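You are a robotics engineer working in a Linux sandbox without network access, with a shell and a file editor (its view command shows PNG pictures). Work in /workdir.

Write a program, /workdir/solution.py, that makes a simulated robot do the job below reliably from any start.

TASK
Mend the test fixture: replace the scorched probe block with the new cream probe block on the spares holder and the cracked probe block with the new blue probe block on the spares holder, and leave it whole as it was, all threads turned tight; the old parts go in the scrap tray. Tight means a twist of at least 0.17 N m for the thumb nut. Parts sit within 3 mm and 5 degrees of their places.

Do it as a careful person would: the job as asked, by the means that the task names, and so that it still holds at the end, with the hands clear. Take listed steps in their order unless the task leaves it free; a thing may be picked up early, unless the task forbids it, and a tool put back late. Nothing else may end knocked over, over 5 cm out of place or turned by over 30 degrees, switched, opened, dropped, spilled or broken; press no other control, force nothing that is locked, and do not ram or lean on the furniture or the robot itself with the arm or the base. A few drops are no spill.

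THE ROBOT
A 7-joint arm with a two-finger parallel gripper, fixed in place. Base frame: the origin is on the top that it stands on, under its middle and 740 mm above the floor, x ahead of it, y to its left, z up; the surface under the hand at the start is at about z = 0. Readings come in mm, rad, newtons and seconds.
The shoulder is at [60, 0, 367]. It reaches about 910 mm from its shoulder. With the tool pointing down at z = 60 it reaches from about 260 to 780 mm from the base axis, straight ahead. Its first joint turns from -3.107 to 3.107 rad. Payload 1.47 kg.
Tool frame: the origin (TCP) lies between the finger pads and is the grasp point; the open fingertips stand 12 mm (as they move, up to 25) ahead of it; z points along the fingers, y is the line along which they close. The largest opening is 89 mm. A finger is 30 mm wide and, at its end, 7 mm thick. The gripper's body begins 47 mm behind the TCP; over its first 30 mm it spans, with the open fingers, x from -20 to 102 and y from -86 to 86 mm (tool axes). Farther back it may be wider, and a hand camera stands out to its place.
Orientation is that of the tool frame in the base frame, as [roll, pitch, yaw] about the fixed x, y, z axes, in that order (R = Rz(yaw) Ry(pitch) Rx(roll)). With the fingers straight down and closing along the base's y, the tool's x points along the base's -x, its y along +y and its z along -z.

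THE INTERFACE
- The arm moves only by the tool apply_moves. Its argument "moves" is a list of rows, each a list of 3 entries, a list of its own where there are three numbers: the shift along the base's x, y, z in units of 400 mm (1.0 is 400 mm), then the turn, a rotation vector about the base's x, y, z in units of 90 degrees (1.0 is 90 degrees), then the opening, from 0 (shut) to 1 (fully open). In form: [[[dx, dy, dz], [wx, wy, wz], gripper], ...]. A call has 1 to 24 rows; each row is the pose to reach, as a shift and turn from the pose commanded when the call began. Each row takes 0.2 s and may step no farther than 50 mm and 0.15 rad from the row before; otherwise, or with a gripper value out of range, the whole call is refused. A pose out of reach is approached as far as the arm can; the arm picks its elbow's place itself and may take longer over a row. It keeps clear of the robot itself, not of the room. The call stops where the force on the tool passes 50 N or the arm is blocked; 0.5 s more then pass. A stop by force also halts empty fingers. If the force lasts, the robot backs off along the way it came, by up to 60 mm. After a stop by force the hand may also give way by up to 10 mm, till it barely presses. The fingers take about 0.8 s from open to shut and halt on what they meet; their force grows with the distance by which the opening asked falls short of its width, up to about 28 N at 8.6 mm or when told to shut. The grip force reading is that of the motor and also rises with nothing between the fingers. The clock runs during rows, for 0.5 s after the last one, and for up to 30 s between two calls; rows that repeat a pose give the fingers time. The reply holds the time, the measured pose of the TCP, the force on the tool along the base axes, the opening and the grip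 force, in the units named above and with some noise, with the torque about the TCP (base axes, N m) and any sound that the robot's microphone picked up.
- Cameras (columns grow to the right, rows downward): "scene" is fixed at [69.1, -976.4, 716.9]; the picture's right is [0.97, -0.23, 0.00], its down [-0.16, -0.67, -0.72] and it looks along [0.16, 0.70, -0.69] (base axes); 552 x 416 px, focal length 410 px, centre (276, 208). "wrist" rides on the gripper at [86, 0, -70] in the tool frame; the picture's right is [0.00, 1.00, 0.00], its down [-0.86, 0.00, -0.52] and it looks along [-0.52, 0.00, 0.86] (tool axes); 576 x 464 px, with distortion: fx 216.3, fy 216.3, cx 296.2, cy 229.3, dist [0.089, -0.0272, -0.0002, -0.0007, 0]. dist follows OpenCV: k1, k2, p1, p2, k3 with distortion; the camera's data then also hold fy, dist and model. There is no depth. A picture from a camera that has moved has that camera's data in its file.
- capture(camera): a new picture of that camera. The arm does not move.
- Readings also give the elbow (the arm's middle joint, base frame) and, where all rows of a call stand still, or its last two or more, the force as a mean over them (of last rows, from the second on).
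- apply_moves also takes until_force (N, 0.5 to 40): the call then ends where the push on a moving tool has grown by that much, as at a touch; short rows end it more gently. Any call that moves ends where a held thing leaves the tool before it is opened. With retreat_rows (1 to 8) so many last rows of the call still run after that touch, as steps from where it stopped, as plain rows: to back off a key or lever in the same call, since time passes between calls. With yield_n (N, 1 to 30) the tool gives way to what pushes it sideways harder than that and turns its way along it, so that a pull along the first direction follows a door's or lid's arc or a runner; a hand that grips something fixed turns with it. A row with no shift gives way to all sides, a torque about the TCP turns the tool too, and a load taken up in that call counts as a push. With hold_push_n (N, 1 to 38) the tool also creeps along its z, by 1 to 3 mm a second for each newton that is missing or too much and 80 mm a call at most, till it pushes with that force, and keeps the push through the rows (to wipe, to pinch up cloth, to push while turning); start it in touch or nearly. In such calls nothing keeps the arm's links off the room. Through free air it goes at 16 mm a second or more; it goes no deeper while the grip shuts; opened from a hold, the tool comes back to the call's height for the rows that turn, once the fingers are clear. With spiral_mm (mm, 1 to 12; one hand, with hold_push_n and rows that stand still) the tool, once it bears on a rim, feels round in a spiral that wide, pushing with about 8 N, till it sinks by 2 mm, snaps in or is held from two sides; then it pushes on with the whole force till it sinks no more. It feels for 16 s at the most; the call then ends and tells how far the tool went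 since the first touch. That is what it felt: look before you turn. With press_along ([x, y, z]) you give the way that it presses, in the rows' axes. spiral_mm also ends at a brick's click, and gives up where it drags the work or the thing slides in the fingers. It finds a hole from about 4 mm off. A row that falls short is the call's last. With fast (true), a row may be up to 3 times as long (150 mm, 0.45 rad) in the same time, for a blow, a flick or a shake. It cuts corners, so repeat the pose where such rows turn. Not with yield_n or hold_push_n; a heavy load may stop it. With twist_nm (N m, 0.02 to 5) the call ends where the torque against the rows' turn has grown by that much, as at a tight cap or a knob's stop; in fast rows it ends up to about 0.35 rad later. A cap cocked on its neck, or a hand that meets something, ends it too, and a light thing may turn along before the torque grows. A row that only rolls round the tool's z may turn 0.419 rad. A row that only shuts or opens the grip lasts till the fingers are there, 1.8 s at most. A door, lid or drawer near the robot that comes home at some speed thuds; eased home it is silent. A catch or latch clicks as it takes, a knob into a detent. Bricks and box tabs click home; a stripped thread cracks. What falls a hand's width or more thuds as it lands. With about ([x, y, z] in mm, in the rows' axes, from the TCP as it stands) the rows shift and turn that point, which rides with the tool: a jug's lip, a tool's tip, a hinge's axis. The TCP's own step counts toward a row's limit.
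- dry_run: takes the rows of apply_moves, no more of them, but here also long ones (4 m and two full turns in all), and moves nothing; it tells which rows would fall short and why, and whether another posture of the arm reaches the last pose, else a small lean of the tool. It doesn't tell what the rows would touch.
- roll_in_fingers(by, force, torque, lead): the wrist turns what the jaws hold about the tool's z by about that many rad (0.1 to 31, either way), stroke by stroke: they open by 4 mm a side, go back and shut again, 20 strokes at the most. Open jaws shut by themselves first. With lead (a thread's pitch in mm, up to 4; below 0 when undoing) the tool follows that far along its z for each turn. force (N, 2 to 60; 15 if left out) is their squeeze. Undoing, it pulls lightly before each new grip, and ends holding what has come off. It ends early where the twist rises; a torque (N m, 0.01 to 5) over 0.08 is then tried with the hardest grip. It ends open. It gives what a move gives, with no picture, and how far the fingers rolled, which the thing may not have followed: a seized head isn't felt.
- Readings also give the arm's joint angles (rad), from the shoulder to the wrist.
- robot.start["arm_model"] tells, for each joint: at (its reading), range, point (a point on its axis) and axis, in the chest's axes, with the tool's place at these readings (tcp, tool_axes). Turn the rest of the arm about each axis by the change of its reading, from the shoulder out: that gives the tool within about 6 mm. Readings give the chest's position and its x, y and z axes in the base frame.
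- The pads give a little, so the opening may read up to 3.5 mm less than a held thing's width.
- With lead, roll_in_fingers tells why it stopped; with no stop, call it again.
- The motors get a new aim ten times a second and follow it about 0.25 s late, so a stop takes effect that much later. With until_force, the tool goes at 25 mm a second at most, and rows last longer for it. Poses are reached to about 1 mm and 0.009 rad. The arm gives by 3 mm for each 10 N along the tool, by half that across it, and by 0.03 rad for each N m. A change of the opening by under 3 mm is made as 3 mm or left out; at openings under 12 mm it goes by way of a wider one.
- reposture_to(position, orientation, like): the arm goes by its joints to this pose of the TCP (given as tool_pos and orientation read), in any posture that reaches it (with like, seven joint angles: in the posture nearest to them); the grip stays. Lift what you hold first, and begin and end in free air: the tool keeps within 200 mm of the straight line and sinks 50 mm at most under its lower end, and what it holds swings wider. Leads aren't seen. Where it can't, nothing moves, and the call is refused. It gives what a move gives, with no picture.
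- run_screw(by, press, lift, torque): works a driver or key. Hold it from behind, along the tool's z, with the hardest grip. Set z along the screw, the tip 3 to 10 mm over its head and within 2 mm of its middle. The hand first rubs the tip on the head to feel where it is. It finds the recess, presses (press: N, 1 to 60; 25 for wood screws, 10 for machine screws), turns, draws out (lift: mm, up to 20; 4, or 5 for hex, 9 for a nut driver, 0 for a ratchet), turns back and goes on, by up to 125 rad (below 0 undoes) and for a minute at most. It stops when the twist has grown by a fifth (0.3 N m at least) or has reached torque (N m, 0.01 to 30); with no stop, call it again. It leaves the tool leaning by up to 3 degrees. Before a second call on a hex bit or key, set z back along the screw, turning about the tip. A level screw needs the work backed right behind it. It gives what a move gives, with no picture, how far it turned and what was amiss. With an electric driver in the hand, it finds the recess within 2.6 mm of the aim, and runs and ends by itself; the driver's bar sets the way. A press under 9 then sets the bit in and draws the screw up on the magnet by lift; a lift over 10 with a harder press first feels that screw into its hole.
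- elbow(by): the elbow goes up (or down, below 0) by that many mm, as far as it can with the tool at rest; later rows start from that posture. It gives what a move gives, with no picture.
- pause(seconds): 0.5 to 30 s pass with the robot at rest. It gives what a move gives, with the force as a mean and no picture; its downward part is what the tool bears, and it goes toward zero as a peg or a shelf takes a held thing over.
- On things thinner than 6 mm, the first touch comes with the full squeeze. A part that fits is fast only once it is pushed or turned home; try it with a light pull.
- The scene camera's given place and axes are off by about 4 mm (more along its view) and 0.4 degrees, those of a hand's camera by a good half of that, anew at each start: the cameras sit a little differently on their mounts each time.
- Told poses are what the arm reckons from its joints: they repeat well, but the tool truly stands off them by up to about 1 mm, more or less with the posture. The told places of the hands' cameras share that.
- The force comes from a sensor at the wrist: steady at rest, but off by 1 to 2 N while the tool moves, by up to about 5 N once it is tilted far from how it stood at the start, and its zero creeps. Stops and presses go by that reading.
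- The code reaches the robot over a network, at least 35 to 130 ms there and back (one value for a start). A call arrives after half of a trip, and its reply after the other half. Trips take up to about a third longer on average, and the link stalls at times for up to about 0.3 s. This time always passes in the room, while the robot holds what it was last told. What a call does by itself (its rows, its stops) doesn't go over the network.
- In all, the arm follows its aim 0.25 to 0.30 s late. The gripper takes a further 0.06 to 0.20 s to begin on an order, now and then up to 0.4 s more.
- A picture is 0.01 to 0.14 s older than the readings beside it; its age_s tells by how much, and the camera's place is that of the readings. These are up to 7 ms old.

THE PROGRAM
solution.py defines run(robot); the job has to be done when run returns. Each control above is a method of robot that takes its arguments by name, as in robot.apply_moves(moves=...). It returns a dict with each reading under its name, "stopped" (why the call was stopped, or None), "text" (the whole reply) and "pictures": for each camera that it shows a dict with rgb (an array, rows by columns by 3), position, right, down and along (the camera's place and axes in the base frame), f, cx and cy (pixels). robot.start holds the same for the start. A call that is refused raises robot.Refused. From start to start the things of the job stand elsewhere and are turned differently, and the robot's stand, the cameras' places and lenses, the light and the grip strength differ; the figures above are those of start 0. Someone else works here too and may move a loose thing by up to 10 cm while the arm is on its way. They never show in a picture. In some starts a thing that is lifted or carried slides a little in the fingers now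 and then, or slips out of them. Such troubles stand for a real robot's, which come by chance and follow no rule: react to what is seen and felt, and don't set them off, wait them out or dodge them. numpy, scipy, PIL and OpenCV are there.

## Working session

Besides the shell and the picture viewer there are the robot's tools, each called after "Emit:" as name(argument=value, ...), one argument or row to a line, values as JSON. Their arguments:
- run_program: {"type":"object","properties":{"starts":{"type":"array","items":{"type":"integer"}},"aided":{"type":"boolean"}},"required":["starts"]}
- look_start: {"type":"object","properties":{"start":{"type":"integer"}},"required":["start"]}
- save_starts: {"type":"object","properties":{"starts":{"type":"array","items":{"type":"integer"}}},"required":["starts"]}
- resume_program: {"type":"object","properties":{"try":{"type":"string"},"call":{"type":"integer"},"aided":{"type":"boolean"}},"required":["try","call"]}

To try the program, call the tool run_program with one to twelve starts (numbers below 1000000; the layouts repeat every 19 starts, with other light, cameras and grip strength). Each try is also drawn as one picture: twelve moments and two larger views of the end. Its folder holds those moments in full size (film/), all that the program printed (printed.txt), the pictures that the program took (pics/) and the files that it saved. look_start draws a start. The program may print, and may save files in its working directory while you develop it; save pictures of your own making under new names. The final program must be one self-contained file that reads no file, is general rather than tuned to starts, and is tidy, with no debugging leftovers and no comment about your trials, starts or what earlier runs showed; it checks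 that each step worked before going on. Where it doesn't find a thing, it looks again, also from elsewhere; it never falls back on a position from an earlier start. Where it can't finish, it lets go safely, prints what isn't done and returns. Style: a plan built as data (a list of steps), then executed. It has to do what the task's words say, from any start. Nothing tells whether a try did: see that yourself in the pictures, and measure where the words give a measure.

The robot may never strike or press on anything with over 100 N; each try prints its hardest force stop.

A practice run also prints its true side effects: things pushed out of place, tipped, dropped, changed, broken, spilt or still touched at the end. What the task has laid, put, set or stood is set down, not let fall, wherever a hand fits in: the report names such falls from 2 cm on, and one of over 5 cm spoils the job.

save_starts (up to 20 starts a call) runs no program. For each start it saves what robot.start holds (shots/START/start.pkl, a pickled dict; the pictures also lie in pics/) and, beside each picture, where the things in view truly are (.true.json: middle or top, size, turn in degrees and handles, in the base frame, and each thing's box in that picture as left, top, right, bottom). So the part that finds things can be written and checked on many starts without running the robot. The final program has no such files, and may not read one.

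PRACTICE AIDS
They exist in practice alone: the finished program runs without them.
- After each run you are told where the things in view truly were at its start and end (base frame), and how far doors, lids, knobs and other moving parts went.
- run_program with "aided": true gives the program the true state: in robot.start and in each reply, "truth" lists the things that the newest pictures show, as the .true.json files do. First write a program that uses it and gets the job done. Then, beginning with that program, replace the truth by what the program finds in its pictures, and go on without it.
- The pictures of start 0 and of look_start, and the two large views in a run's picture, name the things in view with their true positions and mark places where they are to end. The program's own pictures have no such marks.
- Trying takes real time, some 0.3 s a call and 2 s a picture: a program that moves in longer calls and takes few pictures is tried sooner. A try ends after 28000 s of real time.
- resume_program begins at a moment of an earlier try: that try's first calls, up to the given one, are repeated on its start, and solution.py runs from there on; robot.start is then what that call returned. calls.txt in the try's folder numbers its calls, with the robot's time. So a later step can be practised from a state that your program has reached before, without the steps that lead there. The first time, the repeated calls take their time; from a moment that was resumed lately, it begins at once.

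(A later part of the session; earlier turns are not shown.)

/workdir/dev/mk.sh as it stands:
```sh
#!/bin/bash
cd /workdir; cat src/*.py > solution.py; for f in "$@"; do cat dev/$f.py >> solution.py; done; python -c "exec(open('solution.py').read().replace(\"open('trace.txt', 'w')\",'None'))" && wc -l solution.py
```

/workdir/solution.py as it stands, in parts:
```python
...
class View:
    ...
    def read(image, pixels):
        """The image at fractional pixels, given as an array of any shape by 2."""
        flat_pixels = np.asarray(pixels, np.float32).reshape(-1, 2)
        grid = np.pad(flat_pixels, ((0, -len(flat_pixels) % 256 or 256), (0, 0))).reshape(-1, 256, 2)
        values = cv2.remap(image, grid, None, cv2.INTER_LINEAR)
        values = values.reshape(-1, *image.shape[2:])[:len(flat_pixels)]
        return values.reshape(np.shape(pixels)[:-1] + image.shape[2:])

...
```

```bash
cd /workdir; wc -l solution.py; python -c "import ast;ast.parse(open('solution.py').read())"; dev/mk.sh; md5sum solution.py; ls; sed -n 1,80p solution.py
```

```text
1847 solution.py
1847 solution.py
0aab0d3c27c896e6e0ae64d0c5449582  solution.py
dev
pics
runs
shots
solution.py
src
start0
tab.py
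"""Mend the test fixture: swap its two damaged probe blocks for the new ones.

Lengths are in mm, angles in rad, and poses are 4x4 matrices in the base frame.
The fixture's frame lies on the table under its middle, with x along the row of
pockets toward the blue end and y away from the colour tabs.
"""
import contextlib
import copy
import functools
import itertools

import cv2
import numpy as np
from scipy.spatial.transform import Rotation

UP = np.array([0.0, 0.0, 1.0])


class Trouble(Exception):
    """Something did not work; the step may be tried again from a fresh look."""


# ------------------------------------------------------------------ geometry

def pose(position=(0, 0, 0), turn=(0, 0, 0)):
    """A pose from a position and a rotation vector or matrix."""
    T = np.eye(4)
    turn = np.asarray(turn, float)
    T[:3, :3] = turn if turn.ndim == 2 else cv2.Rodrigues(turn)[0]
    T[:3, 3] = position
    return T


def flat(x, y, z=0.0, yaw=0.0):
    return pose((x, y, z), (0, 0, yaw))


def inv(T):
    return pose(-T[:3, :3].T @ T[:3, 3], T[:3, :3].T)


def carry(T, points):
    return np.asarray(points, float) @ T[:3, :3].T + T[:3, 3]


def shifted(T, by):
    return pose(by) @ T


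def turned(T, turn, about=None):
    """T turned by a base-frame rotation vector about a point (its origin if none)."""
    about = T[:3, 3] if about is None else np.asarray(about, float)
    return pose(about, turn) @ pose(-about) @ T


def turn_between(A, B):
    return Rotation.from_matrix(B[:3, :3] @ A[:3, :3].T).as_rotvec()


def swing(a, b):
    """The smallest rotation vector that takes direction a to direction b."""
    axis = np.cross(a, b)
    return unit(axis) * np.arctan2(norm(axis), np.dot(a, b))


def norm(v):
    return float(np.linalg.norm(v))


def unit(v):
    return np.asarray(v, float) / max(norm(v), 1e-9)


def wrap(angle):
    return (angle + np.pi) % (2 * np.pi) - np.pi


def yaw_of(T):
    return np.arctan2(T[1, 0], T[0, 0])
```

Emit:
run_program(
  starts=[1000,1001,1002,1003,1004,1005],
  aided=false,
)

```text
start 1000: the program ran to its end; ended at 1263 s after 483 calls; force stops 0; side effects: none; picture: runs/045_start1000/film.png
truly, at the start (base frame, mm): cream probe block middle [310.0, -340.0, 51.0], turned -90.0 degrees; cream probe block middle [205.0, -176.0, 17.0], turned 172.0 degrees; blue probe block middle [420.0, -221.0, 17.0], turned -17.0 degrees; blue probe block middle [310.0, -460.0, 51.0], turned -90.0 degrees; guide plate middle [310.0, -400.0, 60.0], turned -90.0 degrees; thumb nut middle [310.0, -288.0, 72.0], turned -90.0 degrees; thumb nut middle [310.0, -512.0, 72.0], turned -90.0 degrees; scorched probe block middle [310.0, -380.0, 51.0], turned -90.0 degrees; cracked probe block middle [310.0, -420.0, 51.0], turned -90.0 degrees; scrap top [310.0, -670.0, 4.0], turned -90.0 degrees; spares holder middle [310.0, -135.0, 6.0], turned -90.0 degrees; leaflet middle [640.0, -453.0, 133.0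], turned -93.0 degrees
truly, at the end (base frame, mm): cream probe block middle [310.0, -340.0, 51.0], turned -90.0 degrees; cream probe block middle [310.0, -380.0, 51.0], turned -90.0 degrees; blue probe block middle [310.0, -420.0, 51.0], turned -90.0 degrees; blue probe block middle [310.0, -460.0, 51.0], turned -90.0 degrees; guide plate middle [310.0, -400.0, 60.0], turned -90.0 degrees; thumb nut middle [310.0, -288.0, 72.0], turned -132.0 degrees; thumb nut middle [310.0, -512.0, 72.0], turned -121.0 degrees; scorched probe block middle [311.0, -646.0, 21.0], turned -89.0 degrees; cracked probe block middle [312.0, -697.0, 21.0], turned -90.0 degrees; scrap top [310.0, -670.0, 4.0], turned -90.0 degrees; scrap tray middle [310.0, -670.0, 18.0], turned -90.0 degrees; spares holder middle [310.0, -135.0, 6.0], turned -90.0 degrees
Done: look over the bench
Done: measure the fixture
Done: find the new cream block
Done: find the new blue block
Done: unscrew the first thumb nut
Done: lay the first thumb nut aside
Done: unscrew the second thumb nut
Done: lay the second thumb nut aside
Done: lay the guide plate aside
Done: tell the damaged blocks from the sound ones
Done: put the scorched block in the scrap tray
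Done: fit the new cream block
Done: put the cracked block in the scrap tray
Done: fit the new blue block
Trouble (put the guide plate back): the part is not where it was expected
Done: put the guide plate back
Done: screw the first thumb nut tight
Done: screw the second thumb nut tight
Done: check that the scorched block lies in the tray
Done: check that the cracked block lies in the tray
Done: take the hand away
The fixture is mended.

start 1001: the program ran to its end; ended at 1175 s after 453 calls; force stops 0; side effects: none; picture: runs/045_start1001/film.png
truly, at the start (base frame, mm): cream probe block middle [248.0, -375.0, 51.0], turned -45.0 degrees; cream probe block middle [259.0, -257.0, 17.0], turned 106.0 degrees; blue probe block middle [17.0, -342.0, 17.0], turned -50.0 degrees; blue probe block middle [332.0, -460.0, 51.0], turned -45.0 degrees; guide plate middle [290.0, -417.0, 60.0], turned -45.0 degrees; thumb nut middle [211.0, -338.0, 72.0], turned -45.0 degrees; thumb nut middle [369.0, -496.0, 72.0], turned -45.0 degrees; scorched probe block middle [276.0, -403.0, 51.0], turned -45.0 degrees; cracked probe block middle [304.0, -431.0, 51.0], turned -45.0 degrees; scrap top [481.0, -608.0, 4.0], turned -45.0 degrees
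truly, at the end (base frame, mm): cream probe block middle [248.0, -375.0, 51.0], turned -45.0 degrees; cream probe block middle [276.0, -403.0, 51.0], turned -44.0 degrees; blue probe block middle [304.0, -431.0, 51.0], turned -45.0 degrees; blue probe block middle [332.0, -460.0, 51.0], turned -45.0 degrees; guide plate middle [291.0, -418.0, 60.0], turned -45.0 degrees; thumb nut middle [211.0, -338.0, 72.0], turned -39.0 degrees; thumb nut middle [369.0, -496.0, 72.0], turned -71.0 degrees; scorched probe block middle [453.0, -581.0, 21.0], turned -41.0 degrees; cracked probe block middle [499.0, -627.0, 21.0], turned -45.0 degrees; spares holder middle [103.0, -230.0, 6.0], turned -45.0 degrees; scrap tray middle [481.0, -608.0, 18.0], turned -45.0 degrees; leaflet middle [432.0, -162.0, 133.0], turned -53.0 degrees
Done: look over the bench
Done: measure the fixture
Done: find the new cream block
Done: find the new blue block
Done: unscrew the first thumb nut
Done: lay the first thumb nut aside
Done: unscrew the second thumb nut
Done: lay the second thumb nut aside
Trouble (lay the guide plate aside): the part left the fingers
Done: lay the guide plate aside
Done: tell the damaged blocks from the sound ones
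Done: put the scorched block in the scrap tray
Done: fit the new cream block
Done: put the cracked block in the scrap tray
Done: fit the new blue block
Done: put the guide plate back
Done: screw the first thumb nut tight
Done: screw the second thumb nut tight
Done: check that the scorched block lies in the tray
Done: check that the cracked block lies in the tray
Done: take the hand away
The fixture is mended.

start 1002: the program ran to its end; ended at 1211 s after 443 calls; force stops 0; side effects: none; picture: runs/045_start1002/film.png
truly, at the start (base frame, mm): cream probe block middle [390.0, 260.0, 51.0], turned 0.0 degrees; cream probe block middle [316.0, 98.0, 17.0], turned 129.0 degrees; blue probe block middle [185.0, 359.0, 17.0], turned 131.0 degrees; blue probe block middle [510.0, 260.0, 51.0], turned 0.0 degrees; guide plate middle [450.0, 260.0, 60.0], turned 0.0 degrees; thumb nut middle [338.0, 260.0, 72.0], turned 0.0 degrees; thumb nut middle [562.0, 260.0, 72.0], turned 0.0 degrees; scorched probe block middle [430.0, 260.0, 51.0], turned 0.0 degrees; cracked probe block middle [470.0, 260.0, 51.0], turned 0.0 degrees; scrap top [720.0, 260.0, 4.0], turned 0.0 degrees
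truly, at the end (base frame, mm): cream probe block middle [390.0, 260.0, 51.0], turned 0.0 degrees; cream probe block middle [430.0, 260.0, 51.0], turned 0.0 degrees; blue probe block middle [470.0, 260.0, 51.0], turned 0.0 degrees; blue probe block middle [510.0, 260.0, 51.0], turned 0.0 degrees; guide plate middle [451.0, 261.0, 60.0], turned 0.0 degrees; thumb nut middle [338.0, 260.0, 72.0], turned -64.0 degrees; thumb nut middle [562.0, 260.0, 72.0], turned 7.0 degrees; scorched probe block middle [697.0, 261.0, 21.0], turned -2.0 degrees; cracked probe block middle [747.0, 261.0, 21.0], turned 0.0 degrees; scrap top [720.0, 260.0, 4.0], turned 0.0 degrees; leaflet middle [505.0, 551.0, 133.0], turned -1.0 degrees; spares holder middle [185.0, 260.0, 6.0], turned 0.0 degrees; scrap tray middle [720.0, 260.0, 18.0], turned 0.0 degrees
Done: look over the bench
Done: measure the fixture
Done: find the new cream block
Done: find the new blue block
Done: unscrew the first thumb nut
Done: lay the first thumb nut aside
Done: unscrew the second thumb nut
Done: lay the second thumb nut aside
Done: lay the guide plate aside
Done: tell the damaged blocks from the sound ones
Done: put the scorched block in the scrap tray
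Done: fit the new cream block
Done: put the cracked block in the scrap tray
Done: fit the new blue block
Done: put the guide plate back
Done: screw the first thumb nut tight
Done: screw the second thumb nut tight
Done: check that the scorched block lies in the tray
Done: check that the cracked block lies in the tray
Done: take the hand away
The fixture is mended.

start 1003: the program ran to its end; ended at 1218 s after 457 calls; force stops 0; side effects: none; picture: runs/045_start1003/film.png
truly, at the start (base frame, mm): cream probe block middle [260.0, -390.0, 51.0], turned -90.0 degrees; cream probe block middle [88.0, -258.0, 21.0], turned 123.0 degrees; blue probe block middle [316.0, -189.0, 17.0], turned 24.0 degrees; blue probe block middle [260.0, -510.0, 51.0], turned -90.0 degrees; guide plate middle [260.0, -450.0, 60.0], turned -90.0 degrees; thumb nut middle [260.0, -338.0, 72.0], turned -90.0 degrees; thumb nut middle [260.0, -562.0, 72.0], turned -90.0 degrees; scorched probe block middle [260.0, -430.0, 51.0], turned -90.0 degrees; cracked probe block middle [260.0, -470.0, 51.0], turned -90.0 degrees; scrap top [260.0, -720.0, 4.0], turned -90.0 degrees; spares holder middle [153.0, -198.0, 6.0], turned -113.0 degrees; leaflet middle [507.0, -475.0, 133.0], turned -87.0 degrees
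truly, at the end (base frame, mm): cream probe block middle [260.0, -390.0, 51.0], turned -90.0 degrees; cream probe block middle [260.0, -430.0, 51.0], turned -91.0 degrees; blue probe block middle [260.0, -470.0, 51.0], turned -90.0 degrees; blue probe block middle [260.0, -510.0, 51.0], turned -90.0 degrees; guide plate middle [261.0, -451.0, 60.0], turned -90.0 degrees; thumb nut middle [260.0, -338.0, 72.0], turned -145.0 degrees; thumb nut middle [260.0, -562.0, 72.0], turned -120.0 degrees; scorched probe block middle [259.0, -680.0, 21.0], turned -87.0 degrees; cracked probe block middle [261.0, -745.0, 21.0], turned -90.0 degrees; scrap top [260.0, -720.0, 4.0], turned -90.0 degrees; scrap tray middle [260.0, -720.0, 18.0], turned -90.0 degrees; leaflet middle [507.0, -475.0, 133.0], turned -87.0 degrees; spares holder middle [153.0, -198.0, 6.0], turned -113.0 degrees
Done: look over the bench
Done: measure the fixture
Done: find the new cream block
Done: find the new blue block
Done: unscrew the first thumb nut
Done: lay the first thumb nut aside
Done: unscrew the second thumb nut
Done: lay the second thumb nut aside
Done: lay the guide plate aside
Done: tell the damaged blocks from the sound ones
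Done: put the scorched block in the scrap tray
Done: fit the new cream block
Done: put the cracked block in the scrap tray
Done: fit the new blue block
Done: put the guide plate back
Done: screw the first thumb nut tight
Done: screw the second thumb nut tight
Done: check that the scorched block lies in the tray
Done: check that the cracked block lies in the tray
Done: take the hand away
The fixture is mended.

start 1004: the program ran to its end; ended at 1257 s after 448 calls; force stops 0; side effects: none; picture: runs/045_start1004/film.png
truly, at the start (base frame, mm): cream probe block middle [390.0, 260.0, 51.0], turned 0.0 degrees; cream probe block middle [269.0, 391.0, 17.0], turned 175.0 degrees; blue probe block middle [99.0, 376.0, 17.0], turned 158.0 degrees; blue probe block middle [510.0, 260.0, 51.0], turned 0.0 degrees; guide plate middle [450.0, 260.0, 60.0], turned 0.0 degrees; thumb nut middle [338.0, 260.0, 72.0], turned 0.0 degrees; thumb nut middle [562.0, 260.0, 72.0], turned 0.0 degrees; scorched probe block middle [430.0, 260.0, 51.0], turned 0.0 degrees; cracked probe block middle [470.0, 260.0, 51.0], turned 0.0 degrees; scrap top [720.0, 260.0, 4.0], turned 0.0 degrees; leaflet middle [526.0, 489.0, 133.0], turned -6.0 degrees; spares holder middle [185.0, 260.0, 6.0], turned 0.0 degrees
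truly, at the end (base frame, mm): cream probe block middle [390.0, 260.0, 51.0], turned 0.0 degrees; cream probe block middle [430.0, 260.0, 51.0], turned 0.0 degrees; blue probe block middle [470.0, 260.0, 51.0], turned 0.0 degrees; blue probe block middle [510.0, 260.0, 51.0], turned 0.0 degrees; guide plate middle [451.0, 260.0, 60.0], turned 0.0 degrees; thumb nut middle [338.0, 260.0, 72.0], turned -67.0 degrees; thumb nut middle [562.0, 260.0, 72.0], turned 8.0 degrees; scorched probe block middle [697.0, 260.0, 21.0], turned 0.0 degrees; cracked probe block middle [747.0, 261.0, 21.0], turned -1.0 degrees; scrap top [720.0, 260.0, 4.0], turned 0.0 degrees; leaflet middle [526.0, 489.0, 133.0], turned -6.0 degrees; scrap tray middle [720.0, 260.0, 18.0], turned 0.0 degrees; spares holder middle [185.0, 260.0, 6.0], turned 0.0 degrees
Done: look over the bench
Done: measure the fixture
Done: find the new cream block
Done: find the new blue block
Done: unscrew the first thumb nut
Done: lay the first thumb nut aside
Done: unscrew the second thumb nut
Done: lay the second thumb nut aside
Done: lay the guide plate aside
Done: tell the damaged blocks from the sound ones
Done: put the scorched block in the scrap tray
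Done: fit the new cream block
Done: put the cracked block in the scrap tray
Done: fit the new blue block
Done: put the guide plate back
Done: screw the first thumb nut tight
Done: screw the second thumb nut tight
Done: check that the scorched block lies in the tray
Done: check that the cracked block lies in the tray
Done: take the hand away
The fixture is mended.

start 1005: the program ran to its end; ended at 1186 s after 435 calls; force stops 0; side effects: none; picture: runs/045_start1005/film.png
truly, at the start (base frame, mm): cream probe block middle [310.0, -340.0, 51.0], turned -90.0 degrees; cream probe block middle [188.0, -159.0, 17.0], turned -73.0 degrees; blue probe block middle [135.0, -466.0, 17.0], turned -111.0 degrees; blue probe block middle [310.0, -460.0, 51.0], turned -90.0 degrees; guide plate middle [310.0, -400.0, 60.0], turned -90.0 degrees; thumb nut middle [310.0, -288.0, 72.0], turned -90.0 degrees; thumb nut middle [310.0, -512.0, 72.0], turned -90.0 degrees; scorched probe block middle [310.0, -380.0, 51.0], turned -90.0 degrees; cracked probe block middle [310.0, -420.0, 51.0], turned -90.0 degrees; scrap top [310.0, -670.0, 4.0], turned -90.0 degrees; spares holder middle [310.0, -135.0, 6.0], turned -90.0 degrees; leaflet middle [631.0, -473.0, 133.0], turned -93.0 degrees
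truly, at the end (base frame, mm): cream probe block middle [310.0, -340.0, 51.0], turned -90.0 degrees; cream probe block middle [310.0, -380.0, 51.0], turned -90.0 degrees; blue probe block middle [310.0, -420.0, 51.0], turned -90.0 degrees; blue probe block middle [310.0, -460.0, 51.0], turned -90.0 degrees; guide plate middle [310.0, -401.0, 60.0], turned -90.0 degrees; thumb nut middle [310.0, -288.0, 72.0], turned -123.0 degrees; thumb nut middle [310.0, -512.0, 72.0], turned -116.0 degrees; scorched probe block middle [311.0, -646.0, 21.0], turned -91.0 degrees; cracked probe block middle [311.0, -697.0, 21.0], turned -90.0 degrees; scrap top [310.0, -670.0, 4.0], turned -90.0 degrees; spares holder middle [310.0, -135.0, 6.0], turned -90.0 degrees; scrap tray middle [310.0, -670.0, 18.0], turned -90.0 degrees; leaflet middle [631.0, -473.0, 133.0], turned -93.0 degrees
Done: look over the bench
Done: measure the fixture
Done: find the new cream block
Done: find the new blue block
Done: unscrew the first thumb nut
Done: lay the first thumb nut aside
Done: unscrew the second thumb nut
Done: lay the second thumb nut aside
Done: lay the guide plate aside
Done: tell the damaged blocks from the sound ones
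Done: put the scorched block in the scrap tray
Done: fit the new cream block
Done: put the cracked block in the scrap tray
Done: fit the new blue block
Done: put the guide plate back
Done: screw the first thumb nut tight
Done: screw the second thumb nut tight
Done: check that the scorched block lies in the tray
Done: check that the cracked block lies in the tray
Done: take the hand away
The fixture is mended.
```

View /workdir/runs/045_start1001/film.png

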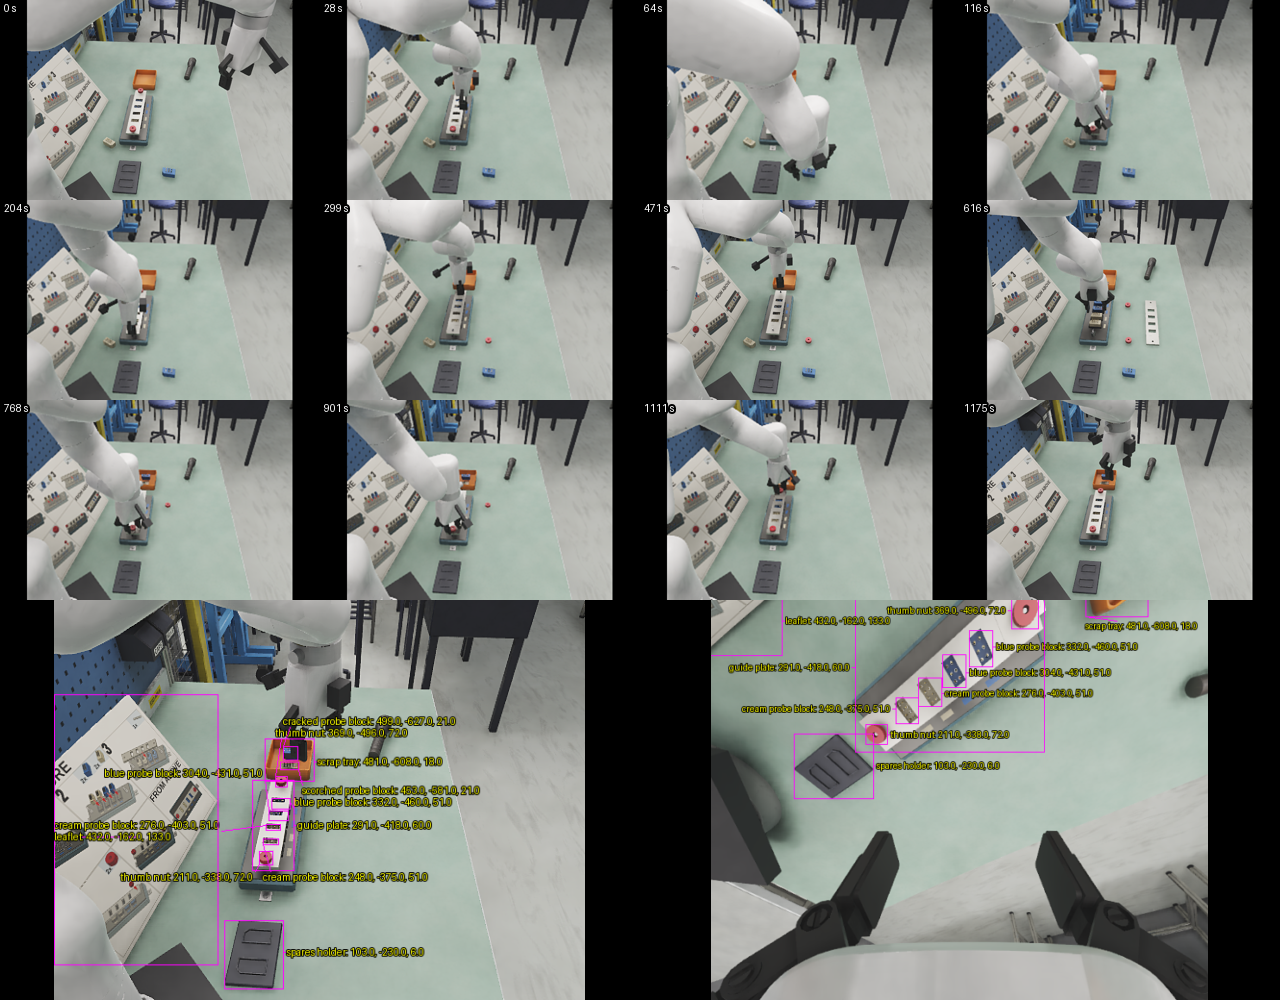

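Emit:
run_program(
  starts=[1006,1007,1008,1009,1010,1011,1012],
  aided=false,
)

```text
start 1006: the program ran to its end; ended at 1344 s after 503 calls; force stops 2, the hardest at 50 N; side effects: none; picture: runs/046_start1006/film.png
truly, at the start (base frame, mm): cream probe block middle [310.0, -440.0, 51.0], turned -90.0 degrees; cream probe block middle [361.0, -265.0, 11.0], turned 61.0 degrees; blue probe block middle [425.0, -147.0, 17.0], turned -110.0 degrees; blue probe block middle [310.0, -560.0, 51.0], turned -90.0 degrees; guide plate middle [310.0, -500.0, 60.0], turned -90.0 degrees; thumb nut middle [310.0, -388.0, 72.0], turned -90.0 degrees; thumb nut middle [310.0, -612.0, 72.0], turned -90.0 degrees; scorched probe block middle [310.0, -480.0, 51.0], turned -90.0 degrees; cracked probe block middle [310.0, -520.0, 51.0], turned -90.0 degrees; scrap top [310.0, -770.0, 4.0], turned -90.0 degrees; spares holder middle [284.0, -246.0, 6.0], turned -80.0 degrees; leaflet middle [559.0, -451.0, 133.0], turned -100.0 degrees
truly, at the end (base frame, mm): cream probe block middle [310.0, -440.0, 51.0], turned -90.0 degrees; cream probe block middle [310.0, -480.0, 51.0], turned -90.0 degrees; blue probe block middle [310.0, -520.0, 51.0], turned -90.0 degrees; blue probe block middle [310.0, -560.0, 51.0], turned -90.0 degrees; guide plate middle [311.0, -501.0, 60.0], turned -90.0 degrees; thumb nut middle [310.0, -388.0, 72.0], turned -104.0 degrees; thumb nut middle [310.0, -612.0, 72.0], turned -120.0 degrees; scorched probe block middle [310.0, -747.0, 21.0], turned -90.0 degrees; cracked probe block middle [311.0, -796.0, 21.0], turned -90.0 degrees; scrap top [310.0, -770.0, 4.0], turned -90.0 degrees; scrap tray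 middle [310.0, -770.0, 18.0], turned -90.0 degrees; leaflet middle [559.0, -451.0, 133.0], turned -100.0 degrees; spares holder middle [284.0, -246.0, 6.0], turned -80.0 degrees
Done: look over the bench
Done: measure the fixture
Done: find the new cream block
Done: find the new blue block
Done: unscrew the first thumb nut
Done: lay the first thumb nut aside
Done: unscrew the second thumb nut
Done: lay the second thumb nut aside
Done: lay the guide plate aside
Done: tell the damaged blocks from the sound ones
Done: put the scorched block in the scrap tray
Trouble (fit the new cream block): a move did not arrive: stopped in row 4: the force on the tool passed its limit at 50 N (the readings are from after the stop); the commanded pose is now the measured one
Trouble (fit the new cream block): a move did not arrive: stopped in row 4: the force on the tool passed its limit at 50 N (the readings are from after the stop); the commanded pose is now the measured one
Done: fit the new cream block
Done: put the cracked block in the scrap tray
Done: fit the new blue block
Done: put the guide plate back
Done: screw the first thumb nut tight
Done: screw the second thumb nut tight
Done: check that the scorched block lies in the tray
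Done: check that the cracked block lies in the tray
Done: take the hand away
The fixture is mended.

start 1007: the program ran to its end; ended at 1245 s after 471 calls; force stops 0; side effects: none; picture: runs/046_start1007/film.png
truly, at the start (base frame, mm): cream probe block middle [260.0, -290.0, 51.0], turned -90.0 degrees; cream probe block middle [142.0, -433.0, 17.0], turned -29.0 degrees; blue probe block middle [280.0, 44.0, 17.0], turned 102.0 degrees; blue probe block middle [260.0, -410.0, 51.0], turned -90.0 degrees; guide plate middle [260.0, -350.0, 60.0], turned -90.0 degrees; thumb nut middle [260.0, -238.0, 72.0], turned -90.0 degrees; thumb nut middle [260.0, -462.0, 72.0], turned -90.0 degrees; scorched probe block middle [260.0, -330.0, 51.0], turned -90.0 degrees; cracked probe block middle [260.0, -370.0, 51.0], turned -90.0 degrees; scrap top [260.0, -620.0, 4.0], turned -90.0 degrees; leaflet middle [464.0, -285.0, 133.0], turned -76.0 degrees; spares holder middle [260.0, -85.0, 6.0], turned -90.0 degrees
truly, at the end (base frame, mm): cream probe block middle [260.0, -290.0, 51.0], turned -90.0 degrees; cream probe block middle [260.0, -330.0, 51.0], turned -89.0 degrees; blue probe block middle [260.0, -370.0, 51.0], turned -90.0 degrees; blue probe block middle [260.0, -410.0, 51.0], turned -90.0 degrees; guide plate middle [261.0, -351.0, 60.0], turned -90.0 degrees; thumb nut middle [260.0, -238.0, 72.0], turned -115.0 degrees; thumb nut middle [260.0, -462.0, 72.0], turned -124.0 degrees; scorched probe block middle [260.0, -646.0, 21.0], turned -92.0 degrees; cracked probe block middle [260.0, -595.0, 21.0], turned -90.0 degrees; scrap top [260.0, -620.0, 4.0], turned -90.0 degrees; leaflet middle [464.0, -285.0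, 133.0], turned -76.0 degrees; scrap tray middle [260.0, -620.0, 18.0], turned -90.0 degrees; spares holder middle [260.0, -85.0, 6.0], turned -90.0 degrees
Done: look over the bench
Done: measure the fixture
Done: find the new cream block
Done: find the new blue block
Done: unscrew the first thumb nut
Done: lay the first thumb nut aside
Done: unscrew the second thumb nut
Done: lay the second thumb nut aside
Done: lay the guide plate aside
Done: tell the damaged blocks from the sound ones
Done: put the scorched block in the scrap tray
Done: fit the new cream block
Done: put the cracked block in the scrap tray
Done: fit the new blue block
Done: put the guide plate back
Done: screw the first thumb nut tight
Trouble (screw the second thumb nut tight): the part is not where it was expected
Done: screw the second thumb nut tight
Done: check that the scorched block lies in the tray
Done: check that the cracked block lies in the tray
Done: take the hand away
The fixture is mended.

start 1008: the program ran to its end; ended at 1191 s after 439 calls; force stops 0; side effects: none; picture: runs/046_start1008/film.png
truly, at the start (base frame, mm): cream probe block middle [190.0, 440.0, 51.0], turned 90.0 degrees; cream probe block middle [140.0, 310.0, 19.0], turned 86.0 degrees; blue probe block middle [293.0, 183.0, 17.0], turned 172.0 degrees; blue probe block middle [190.0, 560.0, 51.0], turned 90.0 degrees; guide plate middle [190.0, 500.0, 60.0], turned 90.0 degrees; thumb nut middle [190.0, 388.0, 72.0], turned 90.0 degrees; thumb nut middle [190.0, 612.0, 72.0], turned 90.0 degrees; scorched probe block middle [190.0, 480.0, 51.0], turned 90.0 degrees; cracked probe block middle [190.0, 520.0, 51.0], turned 90.0 degrees; scrap top [190.0, 770.0, 4.0], turned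 90.0 degrees; spares holder middle [155.0, 231.0, 6.0], turned 103.0 degrees
truly, at the end (base frame, mm): cream probe block middle [190.0, 440.0, 51.0], turned 90.0 degrees; cream probe block middle [190.0, 480.0, 51.0], turned 90.0 degrees; blue probe block middle [190.0, 520.0, 51.0], turned 90.0 degrees; blue probe block middle [190.0, 560.0, 51.0], turned 90.0 degrees; guide plate middle [191.0, 501.0, 60.0], turned 90.0 degrees; thumb nut middle [190.0, 388.0, 72.0], turned 49.0 degrees; thumb nut middle [190.0, 612.0, 72.0], turned 78.0 degrees; scorched probe block middle [204.0, 807.0, 21.0], turned 89.0 degrees; cracked probe block middle [189.0, 746.0, 21.0], turned 90.0 degrees; scrap top [190.0, 770.0, 4.0], turned 90.0 degrees; spares holder middle [155.0, 231.0, 6.0], turned 103.0 degrees; leaflet middle [-87.0, 514.0, 133.0], turned 84.0 degrees; scrap tray middle [190.0, 770.0, 18.0], turned 90.0 degrees
Done: look over the bench
Done: measure the fixture
Done: find the new cream block
Done: find the new blue block
Done: unscrew the first thumb nut
Done: lay the first thumb nut aside
Done: unscrew the second thumb nut
Done: lay the second thumb nut aside
Done: lay the guide plate aside
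Done: tell the damaged blocks from the sound ones
Done: put the scorched block in the scrap tray
Done: fit the new cream block
Done: put the cracked block in the scrap tray
Done: fit the new blue block
Done: put the guide plate back
Done: screw the first thumb nut tight
Done: screw the second thumb nut tight
Done: check that the scorched block lies in the tray
Done: check that the cracked block lies in the tray
Done: take the hand away
The fixture is mended.

start 1009: the program ran to its end; ended at 1243 s after 446 calls; force stops 0; side effects: none; picture: runs/046_start1009/film.png
truly, at the start (base frame, mm): cream probe block middle [389.0, 50.0, 51.0], turned -45.0 degrees; cream probe block middle [269.0, 156.0, 19.0], turned 1.0 degrees; blue probe block middle [190.0, 34.0, 23.0], turned -34.0 degrees; blue probe block middle [474.0, -35.0, 51.0], turned -45.0 degrees; guide plate middle [431.0, 7.0, 60.0], turned -45.0 degrees; thumb nut middle [352.0, 86.0, 72.0], turned -45.0 degrees; thumb nut middle [511.0, -72.0, 72.0], turned -45.0 degrees; scorched probe block middle [417.0, 21.0, 51.0], turned -45.0 degrees; cracked probe block middle [445.0, -7.0, 51.0], turned -45.0 degrees; scrap top [622.0, -184.0, 4.0], turned -45.0 degrees; leaflet middle [715.0, 139.0, 133.0], turned -43.0 degrees; scrap tray middle [622.0, -184.0, 18.0], turned -45.0 degrees
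truly, at the end (base frame, mm): cream probe block middle [389.0, 50.0, 51.0], turned -45.0 degrees; cream probe block middle [417.0, 21.0, 51.0], turned -45.0 degrees; blue probe block middle [446.0, -7.0, 51.0], turned -45.0 degrees; blue probe block middle [474.0, -35.0, 51.0], turned -45.0 degrees; guide plate middle [432.0, 7.0, 60.0], turned -45.0 degrees; thumb nut middle [352.0, 86.0, 72.0], turned -79.0 degrees; thumb nut middle [511.0, -72.0, 72.0], turned -65.0 degrees; scorched probe block middle [640.0, -201.0, 21.0], turned -44.0 degrees; cracked probe block middle [605.0, -166.0, 21.0], turned -45.0 degrees; scrap top [622.0, -184.0, 4.0], turned -45.0 degrees; spares holder middle [221.0, 100.0, 6.0], turned -74.0 degrees; scrap tray middle [622.0, -184.0, 18.0], turned -45.0 degrees; leaflet middle [715.0, 139.0, 133.0], turned -43.0 degrees
Done: look over the bench
Done: measure the fixture
Done: find the new cream block
Done: find the new blue block
Done: unscrew the first thumb nut
Done: lay the first thumb nut aside
Done: unscrew the second thumb nut
Done: lay the second thumb nut aside
Done: lay the guide plate aside
Done: tell the damaged blocks from the sound ones
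Done: put the scorched block in the scrap tray
Done: fit the new cream block
Done: put the cracked block in the scrap tray
Done: fit the new blue block
Done: put the guide plate back
Done: screw the first thumb nut tight
Done: screw the second thumb nut tight
Done: check that the scorched block lies in the tray
Done: check that the cracked block lies in the tray
Done: take the hand away
The fixture is mended.

start 1010: the program ran to its end; ended at 1214 s after 441 calls; force stops 0; side effects: none; picture: runs/046_start1010/film.png
truly, at the start (base frame, mm): cream probe block middle [340.0, 310.0, 51.0], turned 0.0 degrees; cream probe block middle [340.0, 409.0, 17.0], turned 15.0 degrees; blue probe block middle [37.0, 352.0, 17.0], turned 6.0 degrees; blue probe block middle [460.0, 310.0, 51.0], turned 0.0 degrees; guide plate middle [400.0, 310.0, 60.0], turned 0.0 degrees; thumb nut middle [288.0, 310.0, 72.0], turned 0.0 degrees; thumb nut middle [512.0, 310.0, 72.0], turned 0.0 degrees; scorched probe block middle [380.0, 310.0, 51.0], turned 0.0 degrees; cracked probe block middle [420.0, 310.0, 51.0], turned 0.0 degrees; scrap top [670.0, 310.0, 4.0], turned 0.0 degrees
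truly, at the end (base frame, mm): cream probe block middle [340.0, 310.0, 51.0], turned 0.0 degrees; cream probe block middle [380.0, 310.0, 51.0], turned 0.0 degrees; blue probe block middle [420.0, 310.0, 51.0], turned 0.0 degrees; blue probe block middle [460.0, 310.0, 51.0], turned 0.0 degrees; guide plate middle [401.0, 310.0, 60.0], turned 0.0 degrees; thumb nut middle [288.0, 310.0, 72.0], turned -14.0 degrees; thumb nut middle [512.0, 310.0, 72.0], turned -27.0 degrees; scorched probe block middle [697.0, 311.0, 21.0], turned -1.0 degrees; cracked probe block middle [647.0, 311.0, 21.0], turned 0.0 degrees; scrap top [670.0, 310.0, 4.0], turned 0.0 degrees; leaflet middle [510.0, 589.0, 133.0], turned -8.0 degrees; spares holder middle [135.0, 310.0, 6.0], turned 0.0 degrees; scrap tray middle [670.0, 310.0, 18.0], turned 0.0 degrees
Done: look over the bench
Done: measure the fixture
Done: find the new cream block
Done: find the new blue block
Done: unscrew the first thumb nut
Done: lay the first thumb nut aside
Done: unscrew the second thumb nut
Done: lay the second thumb nut aside
Done: lay the guide plate aside
Done: tell the damaged blocks from the sound ones
Done: put the scorched block in the scrap tray
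Done: fit the new cream block
Done: put the cracked block in the scrap tray
Done: fit the new blue block
Done: put the guide plate back
Done: screw the first thumb nut tight
Done: screw the second thumb nut tight
Done: check that the scorched block lies in the tray
Done: check that the cracked block lies in the tray
Done: take the hand away
The fixture is mended.

start 1011: the program ran to its end; ended at 1261 s after 463 calls; force stops 0; side effects: none; picture: runs/046_start1011/film.png
truly, at the start (base frame, mm): cream probe block middle [190.0, 440.0, 51.0], turned 90.0 degrees; cream probe block middle [76.0, 286.0, 17.0], turned 172.0 degrees; blue probe block middle [316.0, 218.0, 21.0], turned 72.0 degrees; blue probe block middle [190.0, 560.0, 51.0], turned 90.0 degrees; guide plate middle [190.0, 500.0, 60.0], turned 90.0 degrees; thumb nut middle [190.0, 388.0, 72.0], turned 90.0 degrees; thumb nut middle [190.0, 612.0, 72.0], turned 90.0 degrees; scorched probe block middle [190.0, 480.0, 51.0], turned 90.0 degrees; cracked probe block middle [190.0, 520.0, 51.0], turned 90.0 degrees; scrap top [190.0, 770.0, 4.0], turned 90.0 degrees; leaflet middle [-86.0, 567.0, 133.0], turned 72.0 degrees
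truly, at the end (base frame, mm): cream probe block middle [190.0, 440.0, 51.0], turned 90.0 degrees; cream probe block middle [190.0, 480.0, 51.0], turned 90.0 degrees; blue probe block middle [190.0, 520.0, 51.0], turned 90.0 degrees; blue probe block middle [190.0, 560.0, 51.0], turned 90.0 degrees; guide plate middle [191.0, 501.0, 60.0], turned 90.0 degrees; thumb nut middle [190.0, 388.0, 72.0], turned 54.0 degrees; thumb nut middle [190.0, 612.0, 72.0], turned 76.0 degrees; scorched probe block middle [191.0, 745.0, 21.0], turned 89.0 degrees; cracked probe block middle [191.0, 797.0, 21.0], turned 90.0 degrees; scrap top [190.0, 770.0, 4.0], turned 90.0 degrees; spares holder middle [253.0, 257.0, 6.0], turned 91.0 degrees; scrap tray middle [190.0, 770.0, 18.0], turned 90.0 degrees; leaflet middle [-86.0, 567.0, 133.0], turned 72.0 degrees
Done: look over the bench
Done: measure the fixture
Done: find the new cream block
Done: find the new blue block
Done: unscrew the first thumb nut
Done: lay the first thumb nut aside
Done: unscrew the second thumb nut
Done: lay the second thumb nut aside
Done: lay the guide plate aside
Done: tell the damaged blocks from the sound ones
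Done: put the scorched block in the scrap tray
Done: fit the new cream block
Done: put the cracked block in the scrap tray
Done: fit the new blue block
Trouble (put the guide plate back): the fingers met something on the way to the part
Done: put the guide plate back
Done: screw the first thumb nut tight
Done: screw the second thumb nut tight
Done: check that the scorched block lies in the tray
Done: check that the cracked block lies in the tray
Done: take the hand away
The fixture is mended.

start 1012: the program ran to its end; ended at 1212 s after 448 calls; force stops 0; side effects: none; picture: runs/046_start1012/film.png
truly, at the start (base frame, mm): cream probe block middle [424.0, 14.0, 51.0], turned -45.0 degrees; cream probe block middle [367.0, 212.0, 17.0], turned -121.0 degrees; blue probe block middle [497.0, 48.0, 17.0], turned -161.0 degrees; blue probe block middle [509.0, -71.0, 51.0], turned -45.0 degrees; guide plate middle [467.0, -28.0, 60.0], turned -45.0 degrees; thumb nut middle [387.0, 51.0, 72.0], turned -45.0 degrees; thumb nut middle [546.0, -107.0, 72.0], turned -45.0 degrees; scorched probe block middle [453.0, -14.0, 51.0], turned -45.0 degrees; cracked probe block middle [481.0, -42.0, 51.0], turned -45.0 degrees; scrap top [658.0, -219.0, 4.0], turned -45.0 degrees
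truly, at the end (base frame, mm): cream probe block middle [424.0, 14.0, 51.0], turned -45.0 degrees; cream probe block middle [453.0, -14.0, 51.0], turned -45.0 degrees; blue probe block middle [481.0, -42.0, 51.0], turned -45.0 degrees; blue probe block middle [509.0, -71.0, 51.0], turned -45.0 degrees; guide plate middle [467.0, -29.0, 60.0], turned -45.0 degrees; thumb nut middle [387.0, 51.0, 72.0], turned -76.0 degrees; thumb nut middle [546.0, -107.0, 72.0], turned -63.0 degrees; scorched probe block middle [677.0, -236.0, 21.0], turned -42.0 degrees; cracked probe block middle [642.0, -201.0, 21.0], turned -45.0 degrees; scrap top [658.0, -219.0, 4.0], turned -45.0 degrees; scrap tray middle [658.0, -219.0, 18.0], turned -45.0 degrees; spares holder middle [279.0, 159.0, 6.0], turned -45.0 degrees; leaflet middle [759.0, 72.0, 133.0], turned -27.0 degrees
Done: look over the bench
Done: measure the fixture
Done: find the new cream block
Done: find the new blue block
Done: unscrew the first thumb nut
Done: lay the first thumb nut aside
Done: unscrew the second thumb nut
Done: lay the second thumb nut aside
Done: lay the guide plate aside
Done: tell the damaged blocks from the sound ones
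Done: put the scorched block in the scrap tray
Done: fit the new cream block
Done: put the cracked block in the scrap tray
Done: fit the new blue block
Done: put the guide plate back
Done: screw the first thumb nut tight
Done: screw the second thumb nut tight
Done: check that the scorched block lies in the tray
Done: check that the cracked block lies in the tray
Done: take the hand away
The fixture is mended.
```

```bash
cd /workdir; ls runs/046_start1006 runs/046_start1006/film; wc -l runs/046_start1006/calls.txt; grep -n -i "stop" runs/046_start1006/calls.txt | cut -c1-260 | head -40; cat dev/show.py
```

```text
runs/046_start1006:
calls.txt
film
film.png
pics
printed.txt
solution.py

runs/046_start1006/film:
00_0s.png
01_42s.png
02_72s.png
03_140s.png
04_286s.png
05_432s.png
06_557s.png
07_704s.png
08_826s.png
09_1028s.png
10_1208s.png
11_1344s.png
503 runs/046_start1006/calls.txt
# show.py run n1 n2 ... : pictures with the believed parts drawn (z = zoom on held part)
exec(open('/workdir/dev/base.py').read())
ims=[]; ns=[a for a in sys.argv[2:] if a!='z']
for n in ns:
    v=R(sys.argv[1],int(n)); items=[(kind_of(k,c).shape,(v.tool@v.in_hand if k in v.held else T)) for k,(T,h,lost,c) in v.parts.items() if T is not None]
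    if 'z' in sys.argv: im=draw(v,[i for i,k in zip(items,[k for k in v.parts if v.parts[k][0] is not None]) if k in v.held or not v.held],4,crop=(236,230,356,345))
    else: im=cv2.resize(draw(v,items,1),None,fx=0.82,fy=0.82,interpolation=cv2.INTER_AREA) if len(ns)>6 else draw(v,items,1)
    cv2.putText(im,n,(5,20),0,0.6,(255,0,255),2); ims.append(im)
grid(ims,4 if len(ns)>6 or 'z' in sys.argv else 3,'/workdir/pics/a.png')
```

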